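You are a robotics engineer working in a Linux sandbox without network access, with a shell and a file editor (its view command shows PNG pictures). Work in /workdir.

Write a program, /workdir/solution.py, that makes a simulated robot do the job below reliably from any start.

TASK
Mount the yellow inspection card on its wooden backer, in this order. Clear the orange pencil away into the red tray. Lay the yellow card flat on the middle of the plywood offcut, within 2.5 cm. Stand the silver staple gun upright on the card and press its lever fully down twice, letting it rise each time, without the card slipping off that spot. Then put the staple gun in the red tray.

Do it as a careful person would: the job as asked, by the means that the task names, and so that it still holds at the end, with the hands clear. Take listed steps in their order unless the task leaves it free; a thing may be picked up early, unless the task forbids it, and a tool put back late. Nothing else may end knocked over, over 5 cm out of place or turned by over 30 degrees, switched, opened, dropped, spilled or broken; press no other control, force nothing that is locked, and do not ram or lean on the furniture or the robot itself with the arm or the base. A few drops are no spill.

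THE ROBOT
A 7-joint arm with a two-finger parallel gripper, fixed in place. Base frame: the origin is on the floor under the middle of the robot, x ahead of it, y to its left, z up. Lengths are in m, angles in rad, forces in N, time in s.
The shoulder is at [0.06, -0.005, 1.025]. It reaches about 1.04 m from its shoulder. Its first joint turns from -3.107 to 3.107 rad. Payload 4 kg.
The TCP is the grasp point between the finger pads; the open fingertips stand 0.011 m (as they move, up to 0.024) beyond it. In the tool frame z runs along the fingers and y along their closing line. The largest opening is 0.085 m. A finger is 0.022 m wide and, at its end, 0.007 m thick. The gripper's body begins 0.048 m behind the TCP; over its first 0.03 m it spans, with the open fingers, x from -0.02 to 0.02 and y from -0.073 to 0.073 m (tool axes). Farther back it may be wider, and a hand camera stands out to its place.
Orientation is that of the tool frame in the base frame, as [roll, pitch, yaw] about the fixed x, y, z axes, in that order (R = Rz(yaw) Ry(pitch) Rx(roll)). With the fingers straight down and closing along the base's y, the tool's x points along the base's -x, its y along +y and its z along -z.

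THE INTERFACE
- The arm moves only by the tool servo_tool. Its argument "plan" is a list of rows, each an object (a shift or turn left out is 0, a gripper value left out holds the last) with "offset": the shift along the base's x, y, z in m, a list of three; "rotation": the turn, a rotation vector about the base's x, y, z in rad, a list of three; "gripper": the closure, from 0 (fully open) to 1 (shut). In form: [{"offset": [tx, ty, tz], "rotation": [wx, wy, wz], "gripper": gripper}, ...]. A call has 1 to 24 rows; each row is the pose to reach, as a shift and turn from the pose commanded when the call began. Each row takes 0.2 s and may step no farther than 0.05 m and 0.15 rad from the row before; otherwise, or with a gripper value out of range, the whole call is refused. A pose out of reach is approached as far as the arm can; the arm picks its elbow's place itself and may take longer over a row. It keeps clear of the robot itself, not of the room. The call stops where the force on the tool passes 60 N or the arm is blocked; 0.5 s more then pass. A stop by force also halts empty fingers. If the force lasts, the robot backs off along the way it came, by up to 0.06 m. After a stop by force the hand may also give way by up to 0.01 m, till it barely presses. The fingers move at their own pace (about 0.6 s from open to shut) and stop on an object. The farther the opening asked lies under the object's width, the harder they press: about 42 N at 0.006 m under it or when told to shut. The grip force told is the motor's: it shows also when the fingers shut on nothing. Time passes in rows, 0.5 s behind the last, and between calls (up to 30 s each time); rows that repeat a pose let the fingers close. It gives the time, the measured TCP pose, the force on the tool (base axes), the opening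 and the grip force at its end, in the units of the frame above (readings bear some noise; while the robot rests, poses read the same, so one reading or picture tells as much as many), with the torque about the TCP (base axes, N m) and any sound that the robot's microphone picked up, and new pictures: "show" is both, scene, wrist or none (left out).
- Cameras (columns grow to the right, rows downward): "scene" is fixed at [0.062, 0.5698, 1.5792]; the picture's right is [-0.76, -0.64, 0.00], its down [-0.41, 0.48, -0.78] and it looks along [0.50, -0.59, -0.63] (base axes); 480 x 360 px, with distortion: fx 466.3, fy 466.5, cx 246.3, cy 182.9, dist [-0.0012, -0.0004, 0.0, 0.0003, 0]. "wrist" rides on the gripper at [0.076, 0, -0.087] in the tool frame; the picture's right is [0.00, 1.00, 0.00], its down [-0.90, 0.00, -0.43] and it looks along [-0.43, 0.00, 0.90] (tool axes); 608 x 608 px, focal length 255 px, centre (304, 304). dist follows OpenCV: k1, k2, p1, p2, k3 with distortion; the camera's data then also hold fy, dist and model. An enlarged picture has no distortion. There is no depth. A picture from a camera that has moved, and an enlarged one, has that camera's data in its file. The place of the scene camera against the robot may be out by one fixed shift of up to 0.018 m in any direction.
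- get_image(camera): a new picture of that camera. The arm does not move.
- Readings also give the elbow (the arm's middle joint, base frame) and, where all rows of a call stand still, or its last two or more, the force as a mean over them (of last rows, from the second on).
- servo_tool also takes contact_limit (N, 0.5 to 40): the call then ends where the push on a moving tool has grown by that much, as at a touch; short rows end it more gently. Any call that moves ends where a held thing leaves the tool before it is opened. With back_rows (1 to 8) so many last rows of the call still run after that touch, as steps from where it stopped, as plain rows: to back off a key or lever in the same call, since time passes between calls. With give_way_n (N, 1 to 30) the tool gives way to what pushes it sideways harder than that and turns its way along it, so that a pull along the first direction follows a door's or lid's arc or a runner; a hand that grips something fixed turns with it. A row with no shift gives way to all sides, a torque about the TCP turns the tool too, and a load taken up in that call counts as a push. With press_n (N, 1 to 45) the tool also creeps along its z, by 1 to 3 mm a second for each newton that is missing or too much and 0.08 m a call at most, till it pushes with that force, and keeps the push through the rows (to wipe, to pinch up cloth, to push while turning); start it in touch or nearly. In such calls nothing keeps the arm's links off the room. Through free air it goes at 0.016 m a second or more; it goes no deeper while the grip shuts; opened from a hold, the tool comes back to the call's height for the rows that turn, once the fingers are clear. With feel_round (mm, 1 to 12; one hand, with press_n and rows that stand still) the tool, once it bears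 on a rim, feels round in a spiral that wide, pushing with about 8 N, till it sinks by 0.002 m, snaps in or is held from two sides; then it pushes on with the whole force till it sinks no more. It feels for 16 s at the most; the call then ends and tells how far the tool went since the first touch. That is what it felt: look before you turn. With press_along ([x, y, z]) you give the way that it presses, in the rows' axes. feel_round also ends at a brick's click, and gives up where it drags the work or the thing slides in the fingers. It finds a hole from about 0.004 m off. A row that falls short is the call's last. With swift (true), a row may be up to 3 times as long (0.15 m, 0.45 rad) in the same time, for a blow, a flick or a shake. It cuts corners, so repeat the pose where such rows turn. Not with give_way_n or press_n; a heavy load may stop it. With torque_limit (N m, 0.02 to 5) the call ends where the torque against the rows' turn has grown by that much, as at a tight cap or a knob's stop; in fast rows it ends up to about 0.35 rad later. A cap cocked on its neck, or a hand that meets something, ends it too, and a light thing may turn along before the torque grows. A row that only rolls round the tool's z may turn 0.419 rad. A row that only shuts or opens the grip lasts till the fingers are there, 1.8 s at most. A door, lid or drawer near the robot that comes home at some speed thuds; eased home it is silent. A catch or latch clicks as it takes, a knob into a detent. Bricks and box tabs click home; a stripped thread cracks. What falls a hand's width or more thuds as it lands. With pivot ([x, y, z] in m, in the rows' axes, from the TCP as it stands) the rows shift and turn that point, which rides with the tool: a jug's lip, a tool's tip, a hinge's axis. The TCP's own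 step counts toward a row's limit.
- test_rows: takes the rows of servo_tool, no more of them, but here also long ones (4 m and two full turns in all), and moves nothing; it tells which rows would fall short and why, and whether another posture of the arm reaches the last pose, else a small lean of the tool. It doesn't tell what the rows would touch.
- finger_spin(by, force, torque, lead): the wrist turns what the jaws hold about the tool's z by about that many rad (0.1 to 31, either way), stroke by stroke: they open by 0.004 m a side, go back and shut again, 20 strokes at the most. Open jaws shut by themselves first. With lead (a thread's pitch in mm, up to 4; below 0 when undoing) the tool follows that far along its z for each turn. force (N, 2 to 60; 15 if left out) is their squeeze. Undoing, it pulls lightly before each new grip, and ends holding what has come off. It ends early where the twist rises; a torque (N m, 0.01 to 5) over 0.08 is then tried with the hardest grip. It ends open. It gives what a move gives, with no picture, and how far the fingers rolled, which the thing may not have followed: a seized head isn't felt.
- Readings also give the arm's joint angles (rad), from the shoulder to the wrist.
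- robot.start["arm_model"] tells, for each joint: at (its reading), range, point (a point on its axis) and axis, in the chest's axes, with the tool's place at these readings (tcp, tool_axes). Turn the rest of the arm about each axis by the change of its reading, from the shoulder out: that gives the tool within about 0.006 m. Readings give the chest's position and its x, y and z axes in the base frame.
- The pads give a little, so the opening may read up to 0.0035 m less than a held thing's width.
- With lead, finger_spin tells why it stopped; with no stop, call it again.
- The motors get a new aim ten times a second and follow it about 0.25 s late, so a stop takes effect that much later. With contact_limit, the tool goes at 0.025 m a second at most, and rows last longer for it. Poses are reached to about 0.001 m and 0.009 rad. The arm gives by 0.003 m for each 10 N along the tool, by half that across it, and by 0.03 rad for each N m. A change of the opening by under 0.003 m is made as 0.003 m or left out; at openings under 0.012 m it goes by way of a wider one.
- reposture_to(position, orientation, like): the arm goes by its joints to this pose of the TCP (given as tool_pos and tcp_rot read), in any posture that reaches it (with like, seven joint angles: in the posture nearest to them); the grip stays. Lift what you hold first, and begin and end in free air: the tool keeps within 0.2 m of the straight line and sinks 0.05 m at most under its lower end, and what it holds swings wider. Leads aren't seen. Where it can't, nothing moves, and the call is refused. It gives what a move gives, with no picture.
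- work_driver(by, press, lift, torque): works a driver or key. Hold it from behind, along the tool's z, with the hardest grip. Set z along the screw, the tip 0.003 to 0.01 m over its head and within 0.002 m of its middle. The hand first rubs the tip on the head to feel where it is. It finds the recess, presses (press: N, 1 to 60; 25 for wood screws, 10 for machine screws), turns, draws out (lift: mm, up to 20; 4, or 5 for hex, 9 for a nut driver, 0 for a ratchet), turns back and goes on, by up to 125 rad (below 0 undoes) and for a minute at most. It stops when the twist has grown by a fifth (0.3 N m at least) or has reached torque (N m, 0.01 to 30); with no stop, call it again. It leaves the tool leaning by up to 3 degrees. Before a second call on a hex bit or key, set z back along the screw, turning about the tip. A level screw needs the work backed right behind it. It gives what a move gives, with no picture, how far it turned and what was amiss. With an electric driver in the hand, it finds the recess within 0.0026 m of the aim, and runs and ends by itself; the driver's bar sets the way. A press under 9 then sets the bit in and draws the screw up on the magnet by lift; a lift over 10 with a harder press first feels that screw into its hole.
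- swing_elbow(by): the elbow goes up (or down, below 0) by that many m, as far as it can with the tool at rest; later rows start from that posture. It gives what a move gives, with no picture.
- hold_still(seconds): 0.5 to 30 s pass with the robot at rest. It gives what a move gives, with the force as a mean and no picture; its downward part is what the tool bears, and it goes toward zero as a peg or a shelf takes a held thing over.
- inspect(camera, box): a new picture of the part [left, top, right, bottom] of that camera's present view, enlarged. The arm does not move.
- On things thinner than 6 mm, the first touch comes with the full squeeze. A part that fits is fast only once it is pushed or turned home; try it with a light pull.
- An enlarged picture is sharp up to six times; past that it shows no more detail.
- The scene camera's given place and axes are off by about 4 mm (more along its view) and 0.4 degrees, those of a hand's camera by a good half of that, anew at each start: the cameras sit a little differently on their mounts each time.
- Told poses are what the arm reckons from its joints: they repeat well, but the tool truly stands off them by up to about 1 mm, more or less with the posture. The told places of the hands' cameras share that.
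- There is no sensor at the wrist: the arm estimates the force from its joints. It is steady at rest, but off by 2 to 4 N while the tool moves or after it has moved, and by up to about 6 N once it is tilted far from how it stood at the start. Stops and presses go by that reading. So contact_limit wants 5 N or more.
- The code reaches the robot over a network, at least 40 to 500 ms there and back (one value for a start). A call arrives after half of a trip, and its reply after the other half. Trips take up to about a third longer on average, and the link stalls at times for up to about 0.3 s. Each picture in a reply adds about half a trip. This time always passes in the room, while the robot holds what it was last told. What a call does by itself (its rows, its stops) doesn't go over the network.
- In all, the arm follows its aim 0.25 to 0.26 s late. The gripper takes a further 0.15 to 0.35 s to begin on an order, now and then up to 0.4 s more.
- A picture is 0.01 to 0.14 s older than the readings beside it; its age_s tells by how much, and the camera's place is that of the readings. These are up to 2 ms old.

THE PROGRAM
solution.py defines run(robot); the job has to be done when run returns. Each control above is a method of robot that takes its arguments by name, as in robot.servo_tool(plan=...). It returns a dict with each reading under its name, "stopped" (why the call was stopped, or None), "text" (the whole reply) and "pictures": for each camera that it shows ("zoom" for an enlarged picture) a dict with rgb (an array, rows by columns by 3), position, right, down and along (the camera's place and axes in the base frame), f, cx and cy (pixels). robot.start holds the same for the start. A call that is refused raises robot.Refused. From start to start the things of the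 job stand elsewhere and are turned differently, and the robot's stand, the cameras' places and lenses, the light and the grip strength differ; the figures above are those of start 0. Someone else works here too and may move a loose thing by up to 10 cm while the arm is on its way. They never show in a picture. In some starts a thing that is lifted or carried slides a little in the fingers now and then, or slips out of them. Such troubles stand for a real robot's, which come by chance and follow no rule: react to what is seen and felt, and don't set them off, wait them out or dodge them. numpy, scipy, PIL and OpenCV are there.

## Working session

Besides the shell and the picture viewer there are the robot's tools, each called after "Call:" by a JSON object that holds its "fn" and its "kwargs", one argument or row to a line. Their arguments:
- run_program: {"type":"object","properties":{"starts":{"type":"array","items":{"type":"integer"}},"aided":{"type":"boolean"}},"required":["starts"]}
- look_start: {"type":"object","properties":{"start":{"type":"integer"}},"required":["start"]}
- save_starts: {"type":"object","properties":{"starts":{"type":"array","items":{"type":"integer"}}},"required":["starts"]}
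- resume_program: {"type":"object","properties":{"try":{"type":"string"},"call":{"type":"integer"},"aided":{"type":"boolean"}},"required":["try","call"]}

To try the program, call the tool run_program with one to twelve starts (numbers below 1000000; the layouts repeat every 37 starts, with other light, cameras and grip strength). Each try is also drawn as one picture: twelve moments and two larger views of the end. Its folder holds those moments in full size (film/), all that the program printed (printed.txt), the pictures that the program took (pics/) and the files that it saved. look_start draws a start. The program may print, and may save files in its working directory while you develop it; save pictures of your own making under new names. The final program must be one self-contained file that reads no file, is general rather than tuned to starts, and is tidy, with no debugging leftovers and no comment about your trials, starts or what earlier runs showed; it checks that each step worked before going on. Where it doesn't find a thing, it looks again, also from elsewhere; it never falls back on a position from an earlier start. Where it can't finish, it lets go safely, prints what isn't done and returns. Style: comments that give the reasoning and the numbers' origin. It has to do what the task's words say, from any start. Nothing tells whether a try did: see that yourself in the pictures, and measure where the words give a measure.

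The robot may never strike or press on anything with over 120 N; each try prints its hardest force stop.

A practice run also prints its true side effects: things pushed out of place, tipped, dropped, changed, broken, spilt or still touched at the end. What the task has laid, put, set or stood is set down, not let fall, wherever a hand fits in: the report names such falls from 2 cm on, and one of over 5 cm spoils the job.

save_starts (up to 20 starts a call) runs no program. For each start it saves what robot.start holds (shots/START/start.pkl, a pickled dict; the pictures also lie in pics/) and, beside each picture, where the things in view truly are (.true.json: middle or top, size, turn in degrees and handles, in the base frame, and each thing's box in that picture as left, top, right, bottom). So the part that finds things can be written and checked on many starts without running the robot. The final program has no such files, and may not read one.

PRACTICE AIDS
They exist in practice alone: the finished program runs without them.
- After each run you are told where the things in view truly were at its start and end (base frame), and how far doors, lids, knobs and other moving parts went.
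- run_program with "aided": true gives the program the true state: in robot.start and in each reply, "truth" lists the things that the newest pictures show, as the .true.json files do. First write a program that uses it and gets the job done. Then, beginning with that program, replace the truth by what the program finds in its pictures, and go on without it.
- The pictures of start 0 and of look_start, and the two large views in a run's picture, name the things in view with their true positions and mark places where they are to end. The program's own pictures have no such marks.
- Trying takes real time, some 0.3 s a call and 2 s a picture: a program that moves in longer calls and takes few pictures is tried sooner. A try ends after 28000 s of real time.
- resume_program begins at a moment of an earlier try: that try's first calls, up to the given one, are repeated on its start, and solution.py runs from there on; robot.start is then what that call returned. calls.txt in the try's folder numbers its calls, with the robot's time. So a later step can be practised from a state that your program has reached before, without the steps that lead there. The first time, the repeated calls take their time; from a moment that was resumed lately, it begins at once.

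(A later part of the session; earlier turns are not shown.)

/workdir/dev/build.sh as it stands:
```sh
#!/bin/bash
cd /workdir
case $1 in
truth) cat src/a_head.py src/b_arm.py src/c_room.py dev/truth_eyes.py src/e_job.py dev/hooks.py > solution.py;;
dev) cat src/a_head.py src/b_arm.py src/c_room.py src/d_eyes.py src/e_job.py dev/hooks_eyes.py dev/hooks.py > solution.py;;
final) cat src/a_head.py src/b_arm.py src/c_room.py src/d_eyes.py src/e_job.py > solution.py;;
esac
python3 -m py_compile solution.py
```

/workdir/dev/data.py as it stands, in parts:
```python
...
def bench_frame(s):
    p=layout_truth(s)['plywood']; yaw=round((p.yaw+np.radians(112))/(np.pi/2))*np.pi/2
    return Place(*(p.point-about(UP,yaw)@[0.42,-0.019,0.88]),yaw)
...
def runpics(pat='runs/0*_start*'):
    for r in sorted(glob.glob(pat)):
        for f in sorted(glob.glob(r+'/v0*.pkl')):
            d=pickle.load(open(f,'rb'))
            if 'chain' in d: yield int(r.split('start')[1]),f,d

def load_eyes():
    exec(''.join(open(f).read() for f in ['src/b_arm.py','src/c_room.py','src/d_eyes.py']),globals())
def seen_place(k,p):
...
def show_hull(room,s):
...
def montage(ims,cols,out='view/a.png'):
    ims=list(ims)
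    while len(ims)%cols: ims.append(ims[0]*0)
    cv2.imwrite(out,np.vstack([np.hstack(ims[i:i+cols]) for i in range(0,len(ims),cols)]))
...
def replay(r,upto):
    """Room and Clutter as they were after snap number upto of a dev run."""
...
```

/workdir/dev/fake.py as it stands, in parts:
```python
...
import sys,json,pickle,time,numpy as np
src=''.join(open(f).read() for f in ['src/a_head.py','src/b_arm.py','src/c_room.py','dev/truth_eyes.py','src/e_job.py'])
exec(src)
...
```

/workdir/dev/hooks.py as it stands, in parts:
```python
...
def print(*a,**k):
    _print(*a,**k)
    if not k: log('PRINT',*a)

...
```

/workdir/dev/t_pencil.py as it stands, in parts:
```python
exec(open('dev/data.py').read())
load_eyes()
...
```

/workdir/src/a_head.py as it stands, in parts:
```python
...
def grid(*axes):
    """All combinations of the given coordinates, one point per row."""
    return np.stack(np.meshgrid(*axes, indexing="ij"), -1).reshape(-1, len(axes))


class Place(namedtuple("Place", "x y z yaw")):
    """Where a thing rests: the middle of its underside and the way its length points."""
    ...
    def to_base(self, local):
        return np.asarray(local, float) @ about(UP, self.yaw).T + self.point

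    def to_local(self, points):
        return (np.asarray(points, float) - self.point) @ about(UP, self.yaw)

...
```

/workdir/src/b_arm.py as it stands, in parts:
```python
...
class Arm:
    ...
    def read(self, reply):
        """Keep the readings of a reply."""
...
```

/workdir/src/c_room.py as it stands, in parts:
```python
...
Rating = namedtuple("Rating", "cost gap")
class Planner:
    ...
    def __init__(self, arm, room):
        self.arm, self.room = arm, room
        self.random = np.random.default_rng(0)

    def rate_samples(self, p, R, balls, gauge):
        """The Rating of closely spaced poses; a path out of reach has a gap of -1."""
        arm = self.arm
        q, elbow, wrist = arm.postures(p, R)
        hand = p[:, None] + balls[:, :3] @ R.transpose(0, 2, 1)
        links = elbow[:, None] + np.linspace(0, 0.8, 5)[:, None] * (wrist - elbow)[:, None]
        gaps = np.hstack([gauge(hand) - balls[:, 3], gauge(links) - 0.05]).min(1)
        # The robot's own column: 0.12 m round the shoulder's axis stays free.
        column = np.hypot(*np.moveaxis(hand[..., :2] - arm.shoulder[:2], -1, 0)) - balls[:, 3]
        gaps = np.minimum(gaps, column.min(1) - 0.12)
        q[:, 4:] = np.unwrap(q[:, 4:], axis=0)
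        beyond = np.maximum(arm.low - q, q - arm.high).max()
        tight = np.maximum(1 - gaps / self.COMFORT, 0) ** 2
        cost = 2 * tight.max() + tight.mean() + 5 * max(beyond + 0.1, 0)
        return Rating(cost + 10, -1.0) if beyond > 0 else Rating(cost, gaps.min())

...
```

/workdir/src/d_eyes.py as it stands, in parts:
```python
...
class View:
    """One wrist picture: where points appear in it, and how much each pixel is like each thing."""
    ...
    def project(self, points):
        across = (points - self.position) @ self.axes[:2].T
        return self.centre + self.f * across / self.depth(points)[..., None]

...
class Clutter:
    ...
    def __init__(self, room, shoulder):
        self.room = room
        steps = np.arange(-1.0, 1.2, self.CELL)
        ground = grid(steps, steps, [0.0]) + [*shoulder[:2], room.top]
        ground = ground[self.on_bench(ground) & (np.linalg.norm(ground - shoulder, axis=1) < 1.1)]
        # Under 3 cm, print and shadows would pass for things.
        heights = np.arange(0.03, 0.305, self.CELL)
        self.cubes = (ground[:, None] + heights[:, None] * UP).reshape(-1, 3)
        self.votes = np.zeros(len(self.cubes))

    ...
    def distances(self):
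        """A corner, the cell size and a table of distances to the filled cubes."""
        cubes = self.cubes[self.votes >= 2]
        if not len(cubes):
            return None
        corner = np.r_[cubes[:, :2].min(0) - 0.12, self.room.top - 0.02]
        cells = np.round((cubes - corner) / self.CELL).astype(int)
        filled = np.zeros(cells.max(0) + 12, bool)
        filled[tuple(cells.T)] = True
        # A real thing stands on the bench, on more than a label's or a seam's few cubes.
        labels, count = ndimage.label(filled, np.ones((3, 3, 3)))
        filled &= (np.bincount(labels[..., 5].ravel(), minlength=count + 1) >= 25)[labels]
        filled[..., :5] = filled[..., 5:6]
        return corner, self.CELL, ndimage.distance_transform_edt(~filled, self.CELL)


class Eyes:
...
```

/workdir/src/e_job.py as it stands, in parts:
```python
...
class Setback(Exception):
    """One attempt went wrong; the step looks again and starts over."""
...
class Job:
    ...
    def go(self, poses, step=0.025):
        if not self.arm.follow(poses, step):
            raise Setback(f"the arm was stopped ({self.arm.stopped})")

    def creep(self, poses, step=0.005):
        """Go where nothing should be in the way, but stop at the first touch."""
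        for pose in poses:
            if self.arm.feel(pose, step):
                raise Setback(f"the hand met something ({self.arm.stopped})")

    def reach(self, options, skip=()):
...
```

View /workdir/runs/025_start317/film.png

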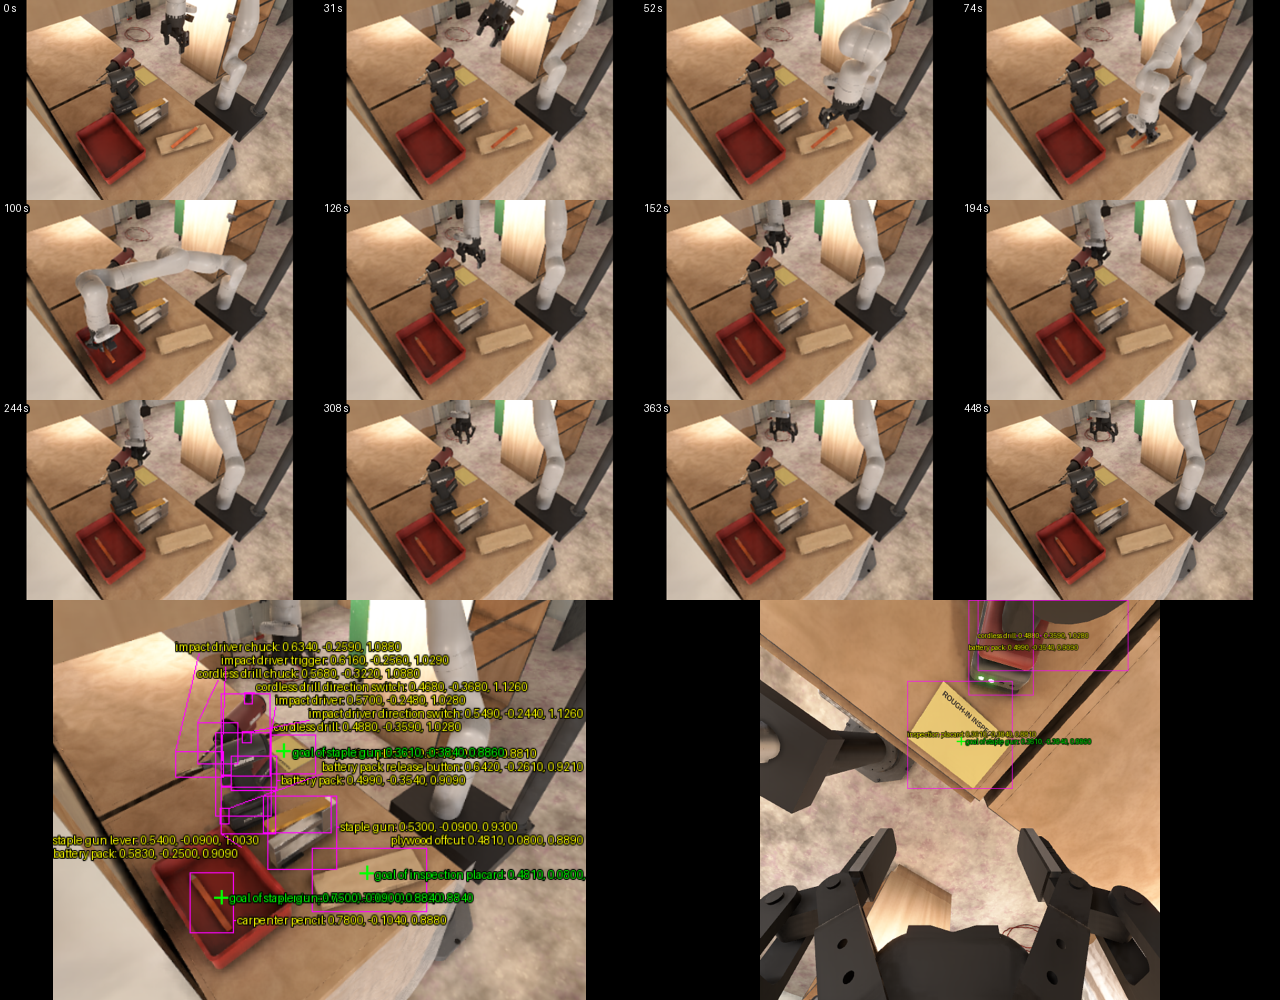

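```bash
cd /workdir && cat > /tmp/r317.py <<'E'
exec(open('dev/data.py').read()); load_eyes()
r='runs/025_start317'
ims=[]
for k in (3,4,5,6,12,13):
    room,c,D=replay(r,k)
    print(k,room.edge,room.end,room.top,len(c.cubes),(c.votes>=2).sum())
    ims.append(show_hull(room,317))
montage(ims,3)
ims=[cv2.resize(D[i]['pic']['rgb'][...,::-1],(456,456)) for i in (0,1,2,3,4,5,11,12)]
montage(ims,4,'view/b.png')
print(bench_frame(317))
E
python3 /tmp/r317.py
```

```text
3 Place(x=np.float64(0.3022261474335716), y=np.float64(-0.3828078349234843), z=np.float64(0.8860562664554137), yaw=np.float64(3.142792653589793)) -0.5799999999999997 0.8860562664554137 65356 9054
4 Place(x=np.float64(0.3022261474335716), y=np.float64(-0.3828078349234843), z=np.float64(0.8860562664554137), yaw=np.float64(3.142792653589793)) -0.5799999999999997 0.8860562664554137 42331 9238
5 Place(x=np.float64(0.3022261474335716), y=np.float64(-0.3828078349234843), z=np.float64(0.8860562664554137), yaw=np.float64(3.142792653589793)) -0.5799999999999997 0.8860562664554137 34784 8600
6 Place(x=np.float64(0.3022261474335716), y=np.float64(-0.3828078349234843), z=np.float64(0.8860562664554137), yaw=np.float64(3.142792653589793)) -0.5799999999999997 0.8860562664554137 31558 8139
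12 Place(x=np.float64(0.3022261474335716), y=np.float64(-0.3828078349234843), z=np.float64(0.8807090007364841), yaw=np.float64(3.142792653589793)) -0.5799999999999997 0.8807090007364841 30804 7678
13 Place(x=np.float64(0.29822615031357125), y=np.float64(-0.3828126349223323), z=np.float64(0.8807090007364841), yaw=np.float64(3.129832653589793)) -0.5799999999999997 0.8807090007364841 30663 7547
Place(x=np.float64(0.5000000000000001), y=np.float64(0.5), z=np.float64(0.0), yaw=4.71238898038469)
```

View /workdir/view/a.png

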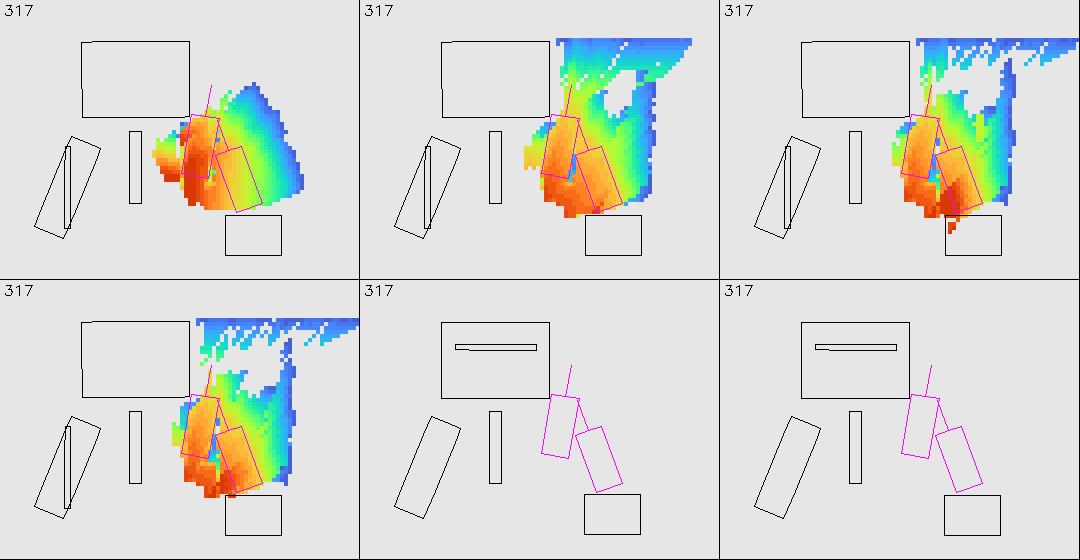

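View /workdir/view/b.png

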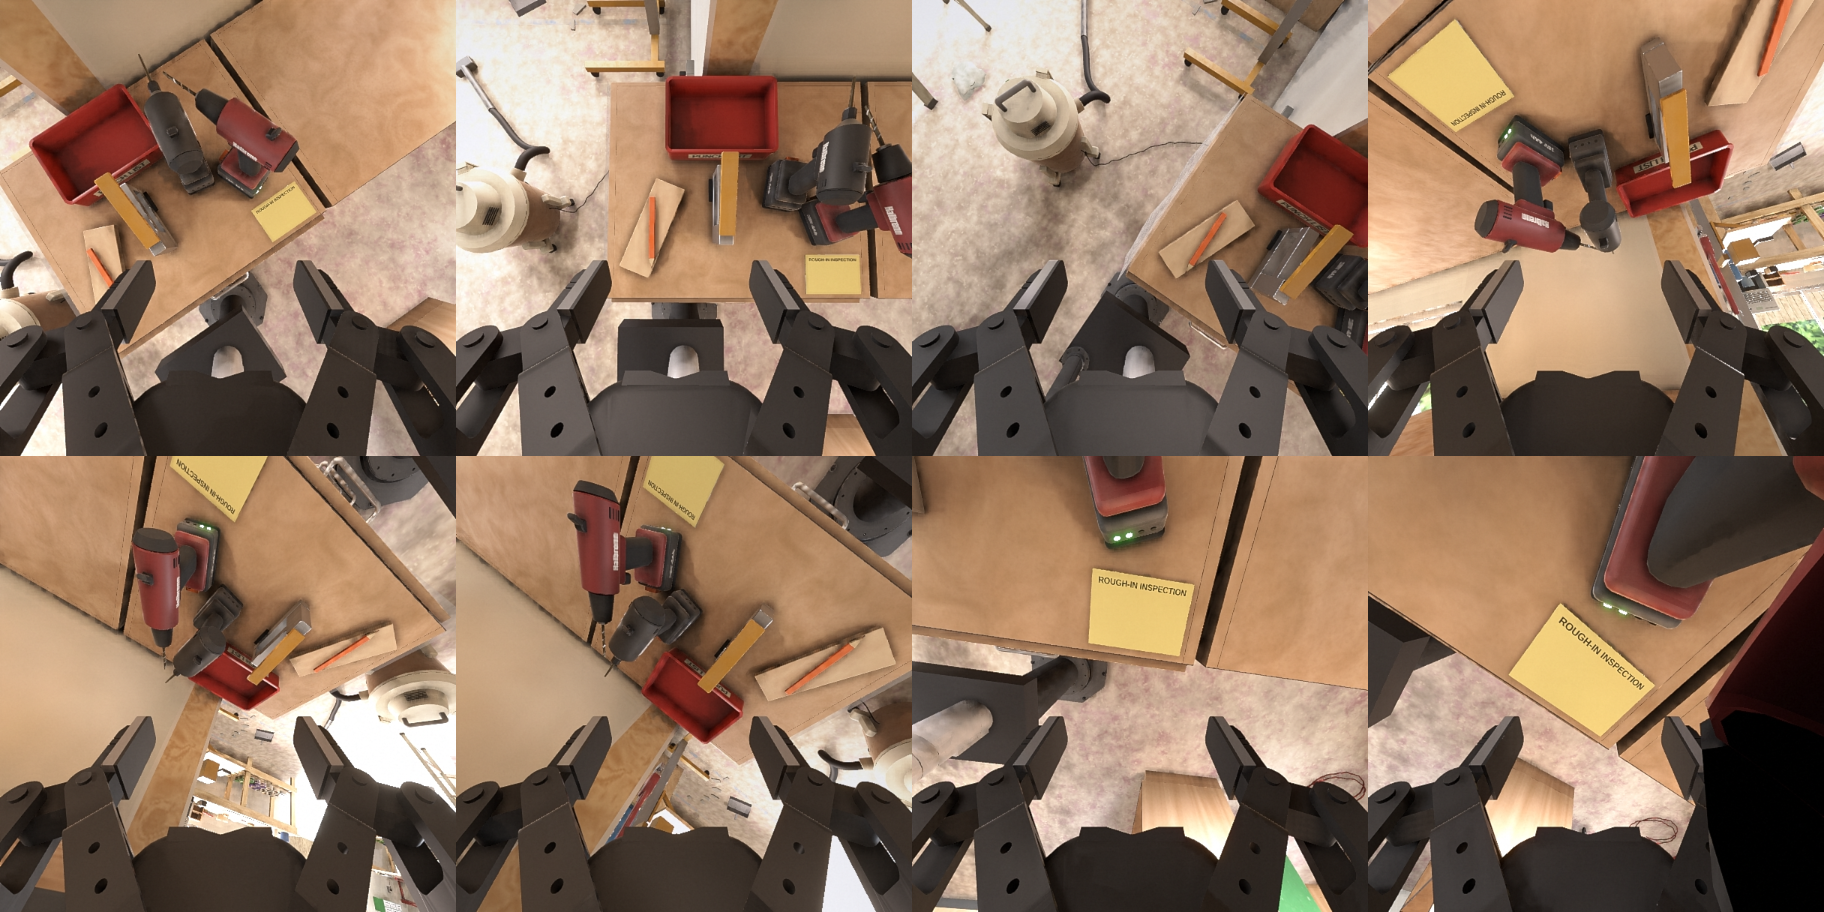

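```bash
cd /workdir && python3 - <<'E'
import re
def sub(f,a,b):
    s=open(f).read(); assert s.count(a)==1,(f,a,s.count(a)); open(f,'w').write(s.replace(a,b))
sub('src/d_eyes.py','''        self.room = room
        steps = np.arange(-1.0, 1.2, self.CELL)
''','''        self.room = room
        self.base = room.top    # the cubes stay put when the bench's height is corrected
        steps = np.arange(-1.0, 1.2, self.CELL)
''')
sub('src/d_eyes.py','''cubes[:, :2].min(0) - 0.12, self.room.top - 0.02]''','''cubes[:, :2].min(0) - 0.12, self.base - 0.02]''')
sub('src/d_eyes.py','''        # A real thing stands on the bench, on more than a label's or a seam's few cubes.
''','''        # A real thing stands on the bench, on more than a label's or a seam's few cubes.
        # The lowest cubes are in layer 5, and what is under them counts as filled too.
''')
sub('src/c_room.py','''        self.random = np.random.default_rng(0)
''','''        self.random = np.random.default_rng(0)
        self.bumps = []   # poses in which the hand met something that the Room does not have
''')
sub('src/c_room.py','''        return Rating(cost + 10, -1.0) if beyond''','''        for bump in self.bumps:    # shunned within a hand's radius and 0.45 rad (a trace of 2.8)
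            alike = (R * bump.R).sum((1, 2)) > 2.8
            cost += 2 * np.any(alike & (np.linalg.norm(p - bump.p, axis=1) < 0.045))
        return Rating(cost + 10, -1.0) if beyond''')
sub('src/e_job.py','''            raise Setback(f"the arm was stopped ({self.arm.stopped})")
''','''            self.planner.bumps.append(self.arm.pose)
            raise Setback("the arm was stopped")
''')
sub('src/e_job.py','''                raise Setback(f"the hand met something ({self.arm.stopped})")
''','''                self.planner.bumps.append(self.arm.pose)
                raise Setback("the hand met something")
''')
E
python3 /tmp/r317.py | cut -c1-20,150-; python3 dev/summ3.py 025 | cut -c1-220; grep -h "^felt pencil" runs/0[12]*/log.txt | wc -l; cat dev/hooks.py | head -80
```

```text
3 Place(x=np.float645799999999999997 0.8860562664554137 65356 9054
4 Place(x=np.float645799999999999997 0.8860562664554137 42331 9238
5 Place(x=np.float645799999999999997 0.8860562664554137 34784 8600
6 Place(x=np.float645799999999999997 0.8860562664554137 31558 8139
12 Place(x=np.float6.5799999999999997 0.8807090007364841 30804 7678
13 Place(x=np.float60.5799999999999997 0.8807090007364841 30663 7547
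Place(x=np.float64(0
runs/025_start308 PeCcGllT min gap 0.0177
    34 t 409.9 locate | pencil MISS [0.6741 0.2928 0.885 ] 181 share 0.23 n 29 doubt 4.4
runs/025_start309 PeCGllT min gap 0.0179
runs/025_start310 PeCcGllT min gap 0.013
    32 t 434.9 put_gun_away/move_gun/carry | tray MISS [0.7101 0.3393 0.8807] 6 share 0.89 n 43 doubt 30.0
runs/025_start311 PeCcGllT min gap 0.0092
runs/025_start312 PeCcGllT min gap 0.0131
runs/025_start313 PeCGllT min gap 0.0181
    18 t 219.7 locate | card ok [0.4707 0.0358 0.8988] 55 share 0.94 n 106 doubt 0.8 moved 23 !! edge 183
runs/025_start314 PeCGllT min gap 0.0181
runs/025_start315 PeCeCcGllT min gap 0.0143
    17 t 165.1 locate | PRINT Setback: the jaws shut to 0 mm, which is not the card. Looking again.
    18 t 193.9 locate | card ok [ 0.7685 -0.2008  0.8805] -0 share 0.95 n 107 doubt 0.8 moved 59 !! edge 51
runs/025_start316 PeCGllT min gap 0.0186
runs/025_start317 Peeeeeeeeeeee min gap 0.0244
    13 t 135.3 slide_card_to_edge/drag_card/hover_over | PRINT Setback: the hand met something (stopped in row 4: the force on the tool changed by as much as was asked; the commanded pose now lies on the row's line, as f
    15 t 162.3 slide_card_to_edge/drag_card/hover_over | PRINT Setback: the hand met something (stopped in row 4: the force on the tool changed by as much as was asked; the commanded pose now lies on the row's line, as f
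    17 t 188.5 slide_card_to_edge/drag_card/hover_over | PRINT Setback: the hand met something (stopped in row 4: the force on the tool changed by as much as was asked; the commanded pose now lies on the row's line, as f
    19 t 213.7 slide_card_to_edge/drag_card/hover_over | PRINT Setback: the hand met something (stopped in row 4: the force on the tool changed by as much as was asked; the commanded pose now lies on the row's line, as f
    21 t 239.2 slide_card_to_edge/drag_card/hover_over | PRINT Setback: the hand met something (stopped in row 4: the force on the tool changed by as much as was asked; the commanded pose now lies on the row's line, as f
    23 t 264.5 slide_card_to_edge/drag_card/hover_over | PRINT Setback: the hand met something (stopped in row 4: the force on the tool changed by as much as was asked; the commanded pose now lies on the row's line, as f
    25 t 291.0 slide_card_to_edge/drag_card/hover_over | PRINT Setback: the hand met something (stopped in row 4: the force on the tool changed by as much as was asked; the commanded pose now lies on the row's line, as f
    27 t 316.5 slide_card_to_edge/drag_card/hover_over | PRINT Setback: the hand met something (stopped in row 2: the force on the tool changed by as much as was asked; the commanded pose now lies on the row's line, as f
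    29 t 343.6 slide_card_to_edge/drag_card/hover_over | PRINT Setback: the hand met something (stopped in row 4: the force on the tool changed by as much as was asked; the commanded pose now lies on the row's line, as f
    31 t 369.4 slide_card_to_edge/drag_card/hover_over | PRINT Setback: the hand met something (stopped in row 4: the force on the tool changed by as much as was asked; the commanded pose now lies on the row's line, as f
    33 t 394.7 slide_card_to_edge/drag_card/hover_over | PRINT Setback: the hand met something (stopped in row 4: the force on the tool changed by as much as was asked; the commanded pose now lies on the row's line, as f
runs/025_start318 PeCcGllT min gap 0.0076
runs/025_start319 PeCcGllT min gap 0.0048
    34 t 400.8 locate | pencil MISS [0.5972 0.2561 0.8848] 109 share 0.18 n 24 doubt 7.4
88

# ---- dev hooks
_init=Job.__init__
def _i(self,robot):
    global JOB; JOB=self; _init(self,robot)
Job.__init__=_i
_route=Planner.route
def _r(self,goal,*a,**k):
    t=time.process_time(); r=_route(self,goal,*a,**k); log('route',goal.p,'cost',float(r[0].cost),'gap',float(r[0].gap),'n',len(r[1]),'cpu',round(time.process_time()-t,1)); return r
Planner.route=_r
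_read=Arm.read
def _rd(self,reply):
    _read(self,reply); self.clock=reply['clock']
    ex=[l for l in reply['text'].split('\n') if l.startswith(('heard','out of reach'))]
    if reply['stopped'] or ex: log('t',reply['clock'],self.pose.p,'F',self.force,'w',self.opening,(reply['stopped'] or '')[:70],ex)
Arm.read=_rd
_rep=Arm.reposture
def _rp(self,pose):
    q=self.joints; r=_rep(self,pose); log('reposture',r,np.round(q,2),'->',np.round(self.joints,2)); return r
Arm.reposture=_rp
_re=Arm.raise_elbow
def _rel(self):
    w=self.postures(self.pose.p[None],self.pose.R[None])[1][0]; e=self.elbow; p=self.pose.p; t=self.clock; _re(self)
    if self.clock!=t: log('elbow off',float(np.linalg.norm(w-e)),'->',float(np.linalg.norm(w-self.elbow)),'tcp moved',float(np.linalg.norm(p-self.pose.p)),'dt',round(self.clock-t,1),np.round(self.joints,2))
Arm.raise_elbow=_rel
_print=print
def print(*a,**k):
    _print(*a,**k)
    if not k: log('PRINT',*a)

for _n in ('move_pencil','slide_card_to_edge','centre_card','move_card','stand_gun_on_card','stand_gun_aside','press_lever','put_gun_away'):
    def _w(self,_f=getattr(Job,_n),_n=_n): log('STEP',_n,'t',self.arm.clock); return _f(self)
    setattr(Job,_n,_w)

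def _extra(tag):
    r=JOB.eyes.robot.get_image(camera='wrist'); SNAPS[0]+=1; room=JOB.room; h=JOB.held
    pickle.dump(dict(pic=r['pictures']['wrist'],truth={},now=[],chain=[tag],tag=(tag,),opening=JOB.arm.opening,pose=tuple(JOB.arm.pose),held=h and h[0],held_place=h and tuple(h.place),held_grip=h and tuple(h.grip),
                     held_points=None if not h else JOB.arm.pose.p+h.load@JOB.arm.pose.R.T,all=r.get('truth'),
                     things={k:tuple(p) for k,p in room.things.items()},top=room.top,edge=room.edge and tuple(room.edge),end=room.end),open(f'x{SNAPS[0]:03d}.pkl','wb'))
    log('extra',SNAPS[0],tag)
_take=Job.take
def _t(self,name,points):
    _take(self,name,points)
Job.take=_t
_sd=Job.set_down
def _s2(self,pose):
    _sd(self,pose); log('set down dz',float(self.arm.pose.p[2]-pose.p[2]),'w',self.arm.opening)
Job.set_down=_s2
```

View /workdir/view/a.png

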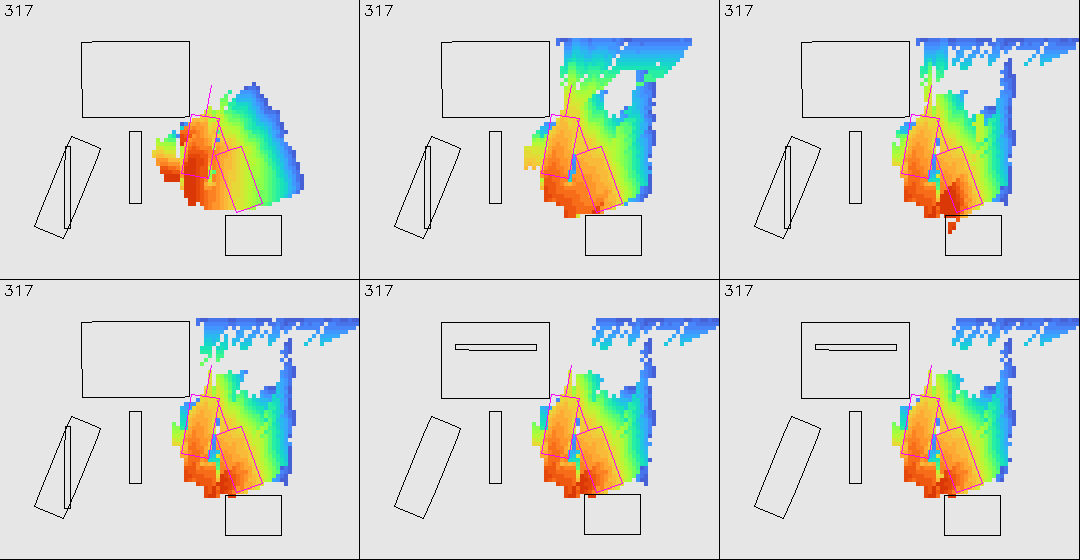

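```bash
cd /workdir && python3 - <<'E'
def sub(f,a,b):
    s=open(f).read(); assert s.count(a)==1,(f,a,s.count(a)); open(f,'w').write(s.replace(a,b))
sub('src/d_eyes.py','''        filled[..., :5] = filled[..., 5:6]
''','''        filled[..., :5] = filled[..., 5:6]
        if not filled.any():
            return None
''')
E
cat > /tmp/hullcheck.py <<'E'
exec(open('dev/data.py').read()); load_eyes()
import sys
for r in sorted(glob.glob(sys.argv[1])):
    s=int(r.split('start')[1]); n=len(glob.glob(r+'/v0*.pkl'))
    try: room,c,D=replay(r,n-1)
    except Exception as e: print(r,'err',e); continue
    o=bench_frame(s); out=[]
    corner,cell,field=room.clutter
    for x,y,a in ((0.748,0.07,80),(0.852,-0.012,110)):
        pl=Place(x,y,0.88,np.radians(a))
        body=o.to_base(pl.to_base(grid(np.arange(-0.055,0.09,0.01),[-0.02,0.02],[0.19,0.225])))
        bit=o.to_base(pl.to_base(grid(np.arange(0.1,0.171,0.01),[0],[0.208])))
        for P in (body,bit):
            out.append(ndimage.map_coordinates(field,((P-corner)/cell).T,order=1,cval=1).max()*1000)
    print(r,n,np.round(out),'top err',round((c.base-room.top)*1000,1),flush=True)
E
(python3 /tmp/hullcheck.py 'runs/024*' > /tmp/h1.txt & python3 /tmp/hullcheck.py 'runs/025*' > /tmp/h2.txt; wait); cat /tmp/h1.txt /tmp/h2.txt
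```

```text
runs/024_start296 36 [17. 24. 24.  2.] top err -1.0
runs/024_start297 34 [17. 28. 10.  2.] top err 2.2
runs/024_start298 36 [19. 34. 13.  2.] top err -2.6
runs/024_start299 43 [18. 23. 17.  2.] top err -3.5
runs/024_start300 36 [19. 24. 14.  4.] top err 3.4
runs/024_start301 34 [21. 19. 21.  3.] top err 0.5
runs/024_start302 36 [17. 24. 18.  1.] top err -1.9
runs/024_start303 36 [15. 24. 11.  2.] top err 2.2
runs/024_start304 37 [21. 25. 11.  3.] top err 1.1
runs/024_start305 46 [21. 23. 11.  4.] top err 2.9
runs/024_start306 34 [14. 25. 17.  4.] top err -0.1
runs/024_start307 34 [18. 24. 14.  2.] top err -4.0
runs/025_start308 36 [13. 25. 24.  1.] top err -1.4
runs/025_start309 34 [16. 34. 18.  4.] top err -0.8
runs/025_start310 36 [17. 33. 22.  4.] top err -1.1
runs/025_start311 36 [21. 33. 15. 10.] top err 2.6
runs/025_start312 36 [19. 24. 13.  2.] top err -3.3
runs/025_start313 34 [17. 22. 13.  1.] top err 7.1
runs/025_start314 34 [18. 24. 20.  1.] top err 1.1
runs/025_start315 43 [20. 33. 23.  3.] top err 2.8
runs/025_start316 34 [22. 23. 11.  5.] top err 5.3
runs/025_start317 36 [15. 19. 13.  6.] top err 5.3
runs/025_start318 36 [13. 34. 17.  4.] top err -3.1
runs/025_start319 36 [18. 33. 16.  2.] top err 4.2
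```

```bash
cd /workdir && cat > /tmp/hs.py <<'E'
exec(open('dev/data.py').read()); load_eyes()
ims=[]
for r in ('runs/025_start310','runs/025_start315'):
    s=int(r.split('start')[1]); n=len(glob.glob(r+'/v0*.pkl'))
    room,c,D=replay(r,n-1)
    cubes=c.cubes[c.votes>=2]; corner,cell,field=room.clutter
    cubes=cubes[ndimage.map_coordinates(field,((cubes-corner)/cell).T,order=0,cval=1)<0.001]
    o=bench_frame(s); L=o.to_local(cubes); cubes=cubes[(L[:,0]<0.95)&(L[:,1]<0.28)]
    for i in (1,3,5):
        v=View(D[i]['pic']); im=np.ascontiguousarray(D[i]['pic']['rgb'][...,::-1]).copy()
        for p in v.project(cubes): cv2.circle(im,tuple(np.int32(p)),1,(0,255,0),-1)
        ims.append(im)
montage(ims,3)
E
python3 /tmp/hs.py
```

```text
(no output)
```

View /workdir/view/a.png

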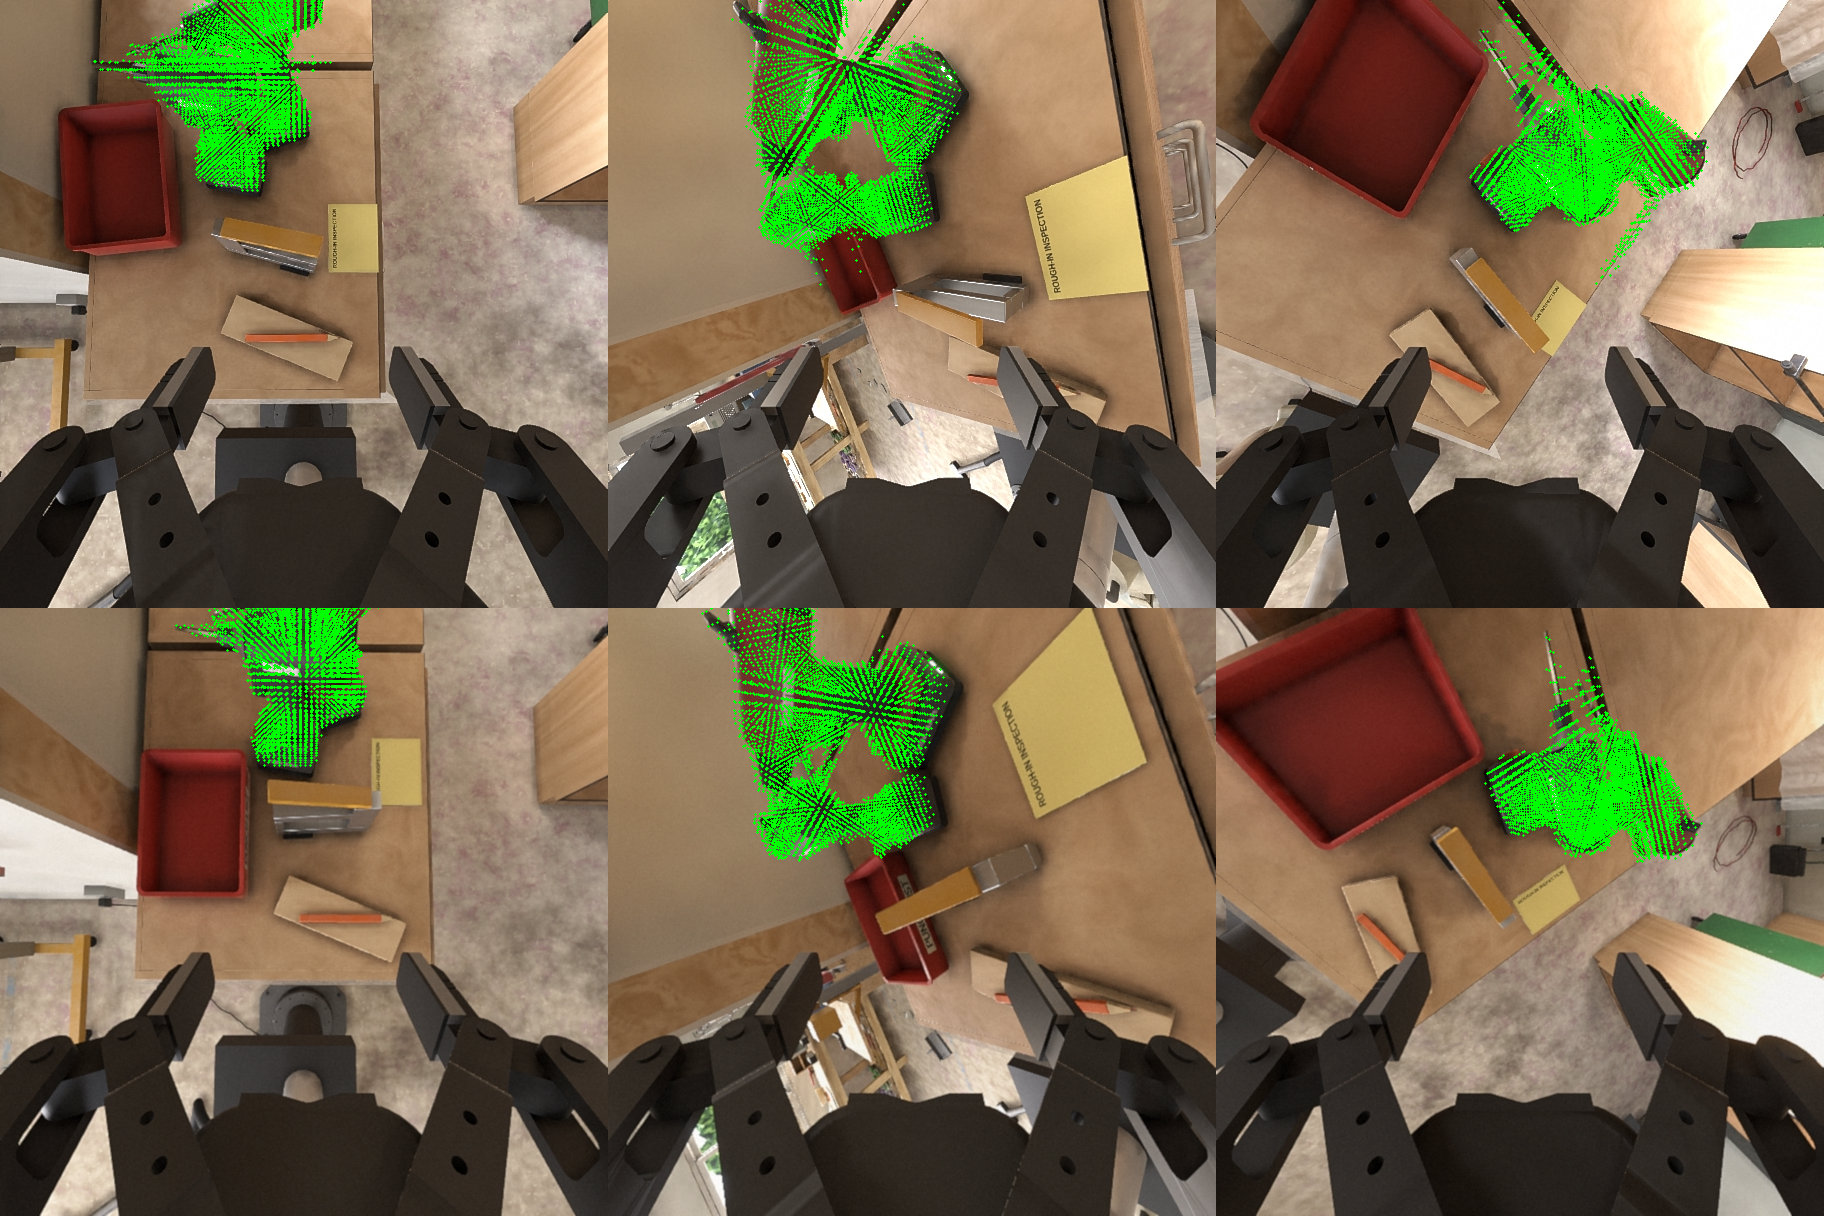

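```bash
cd /workdir && dev/build.sh dev && awk 'length>100' src/*.py | wc -l
```

```text
0
```

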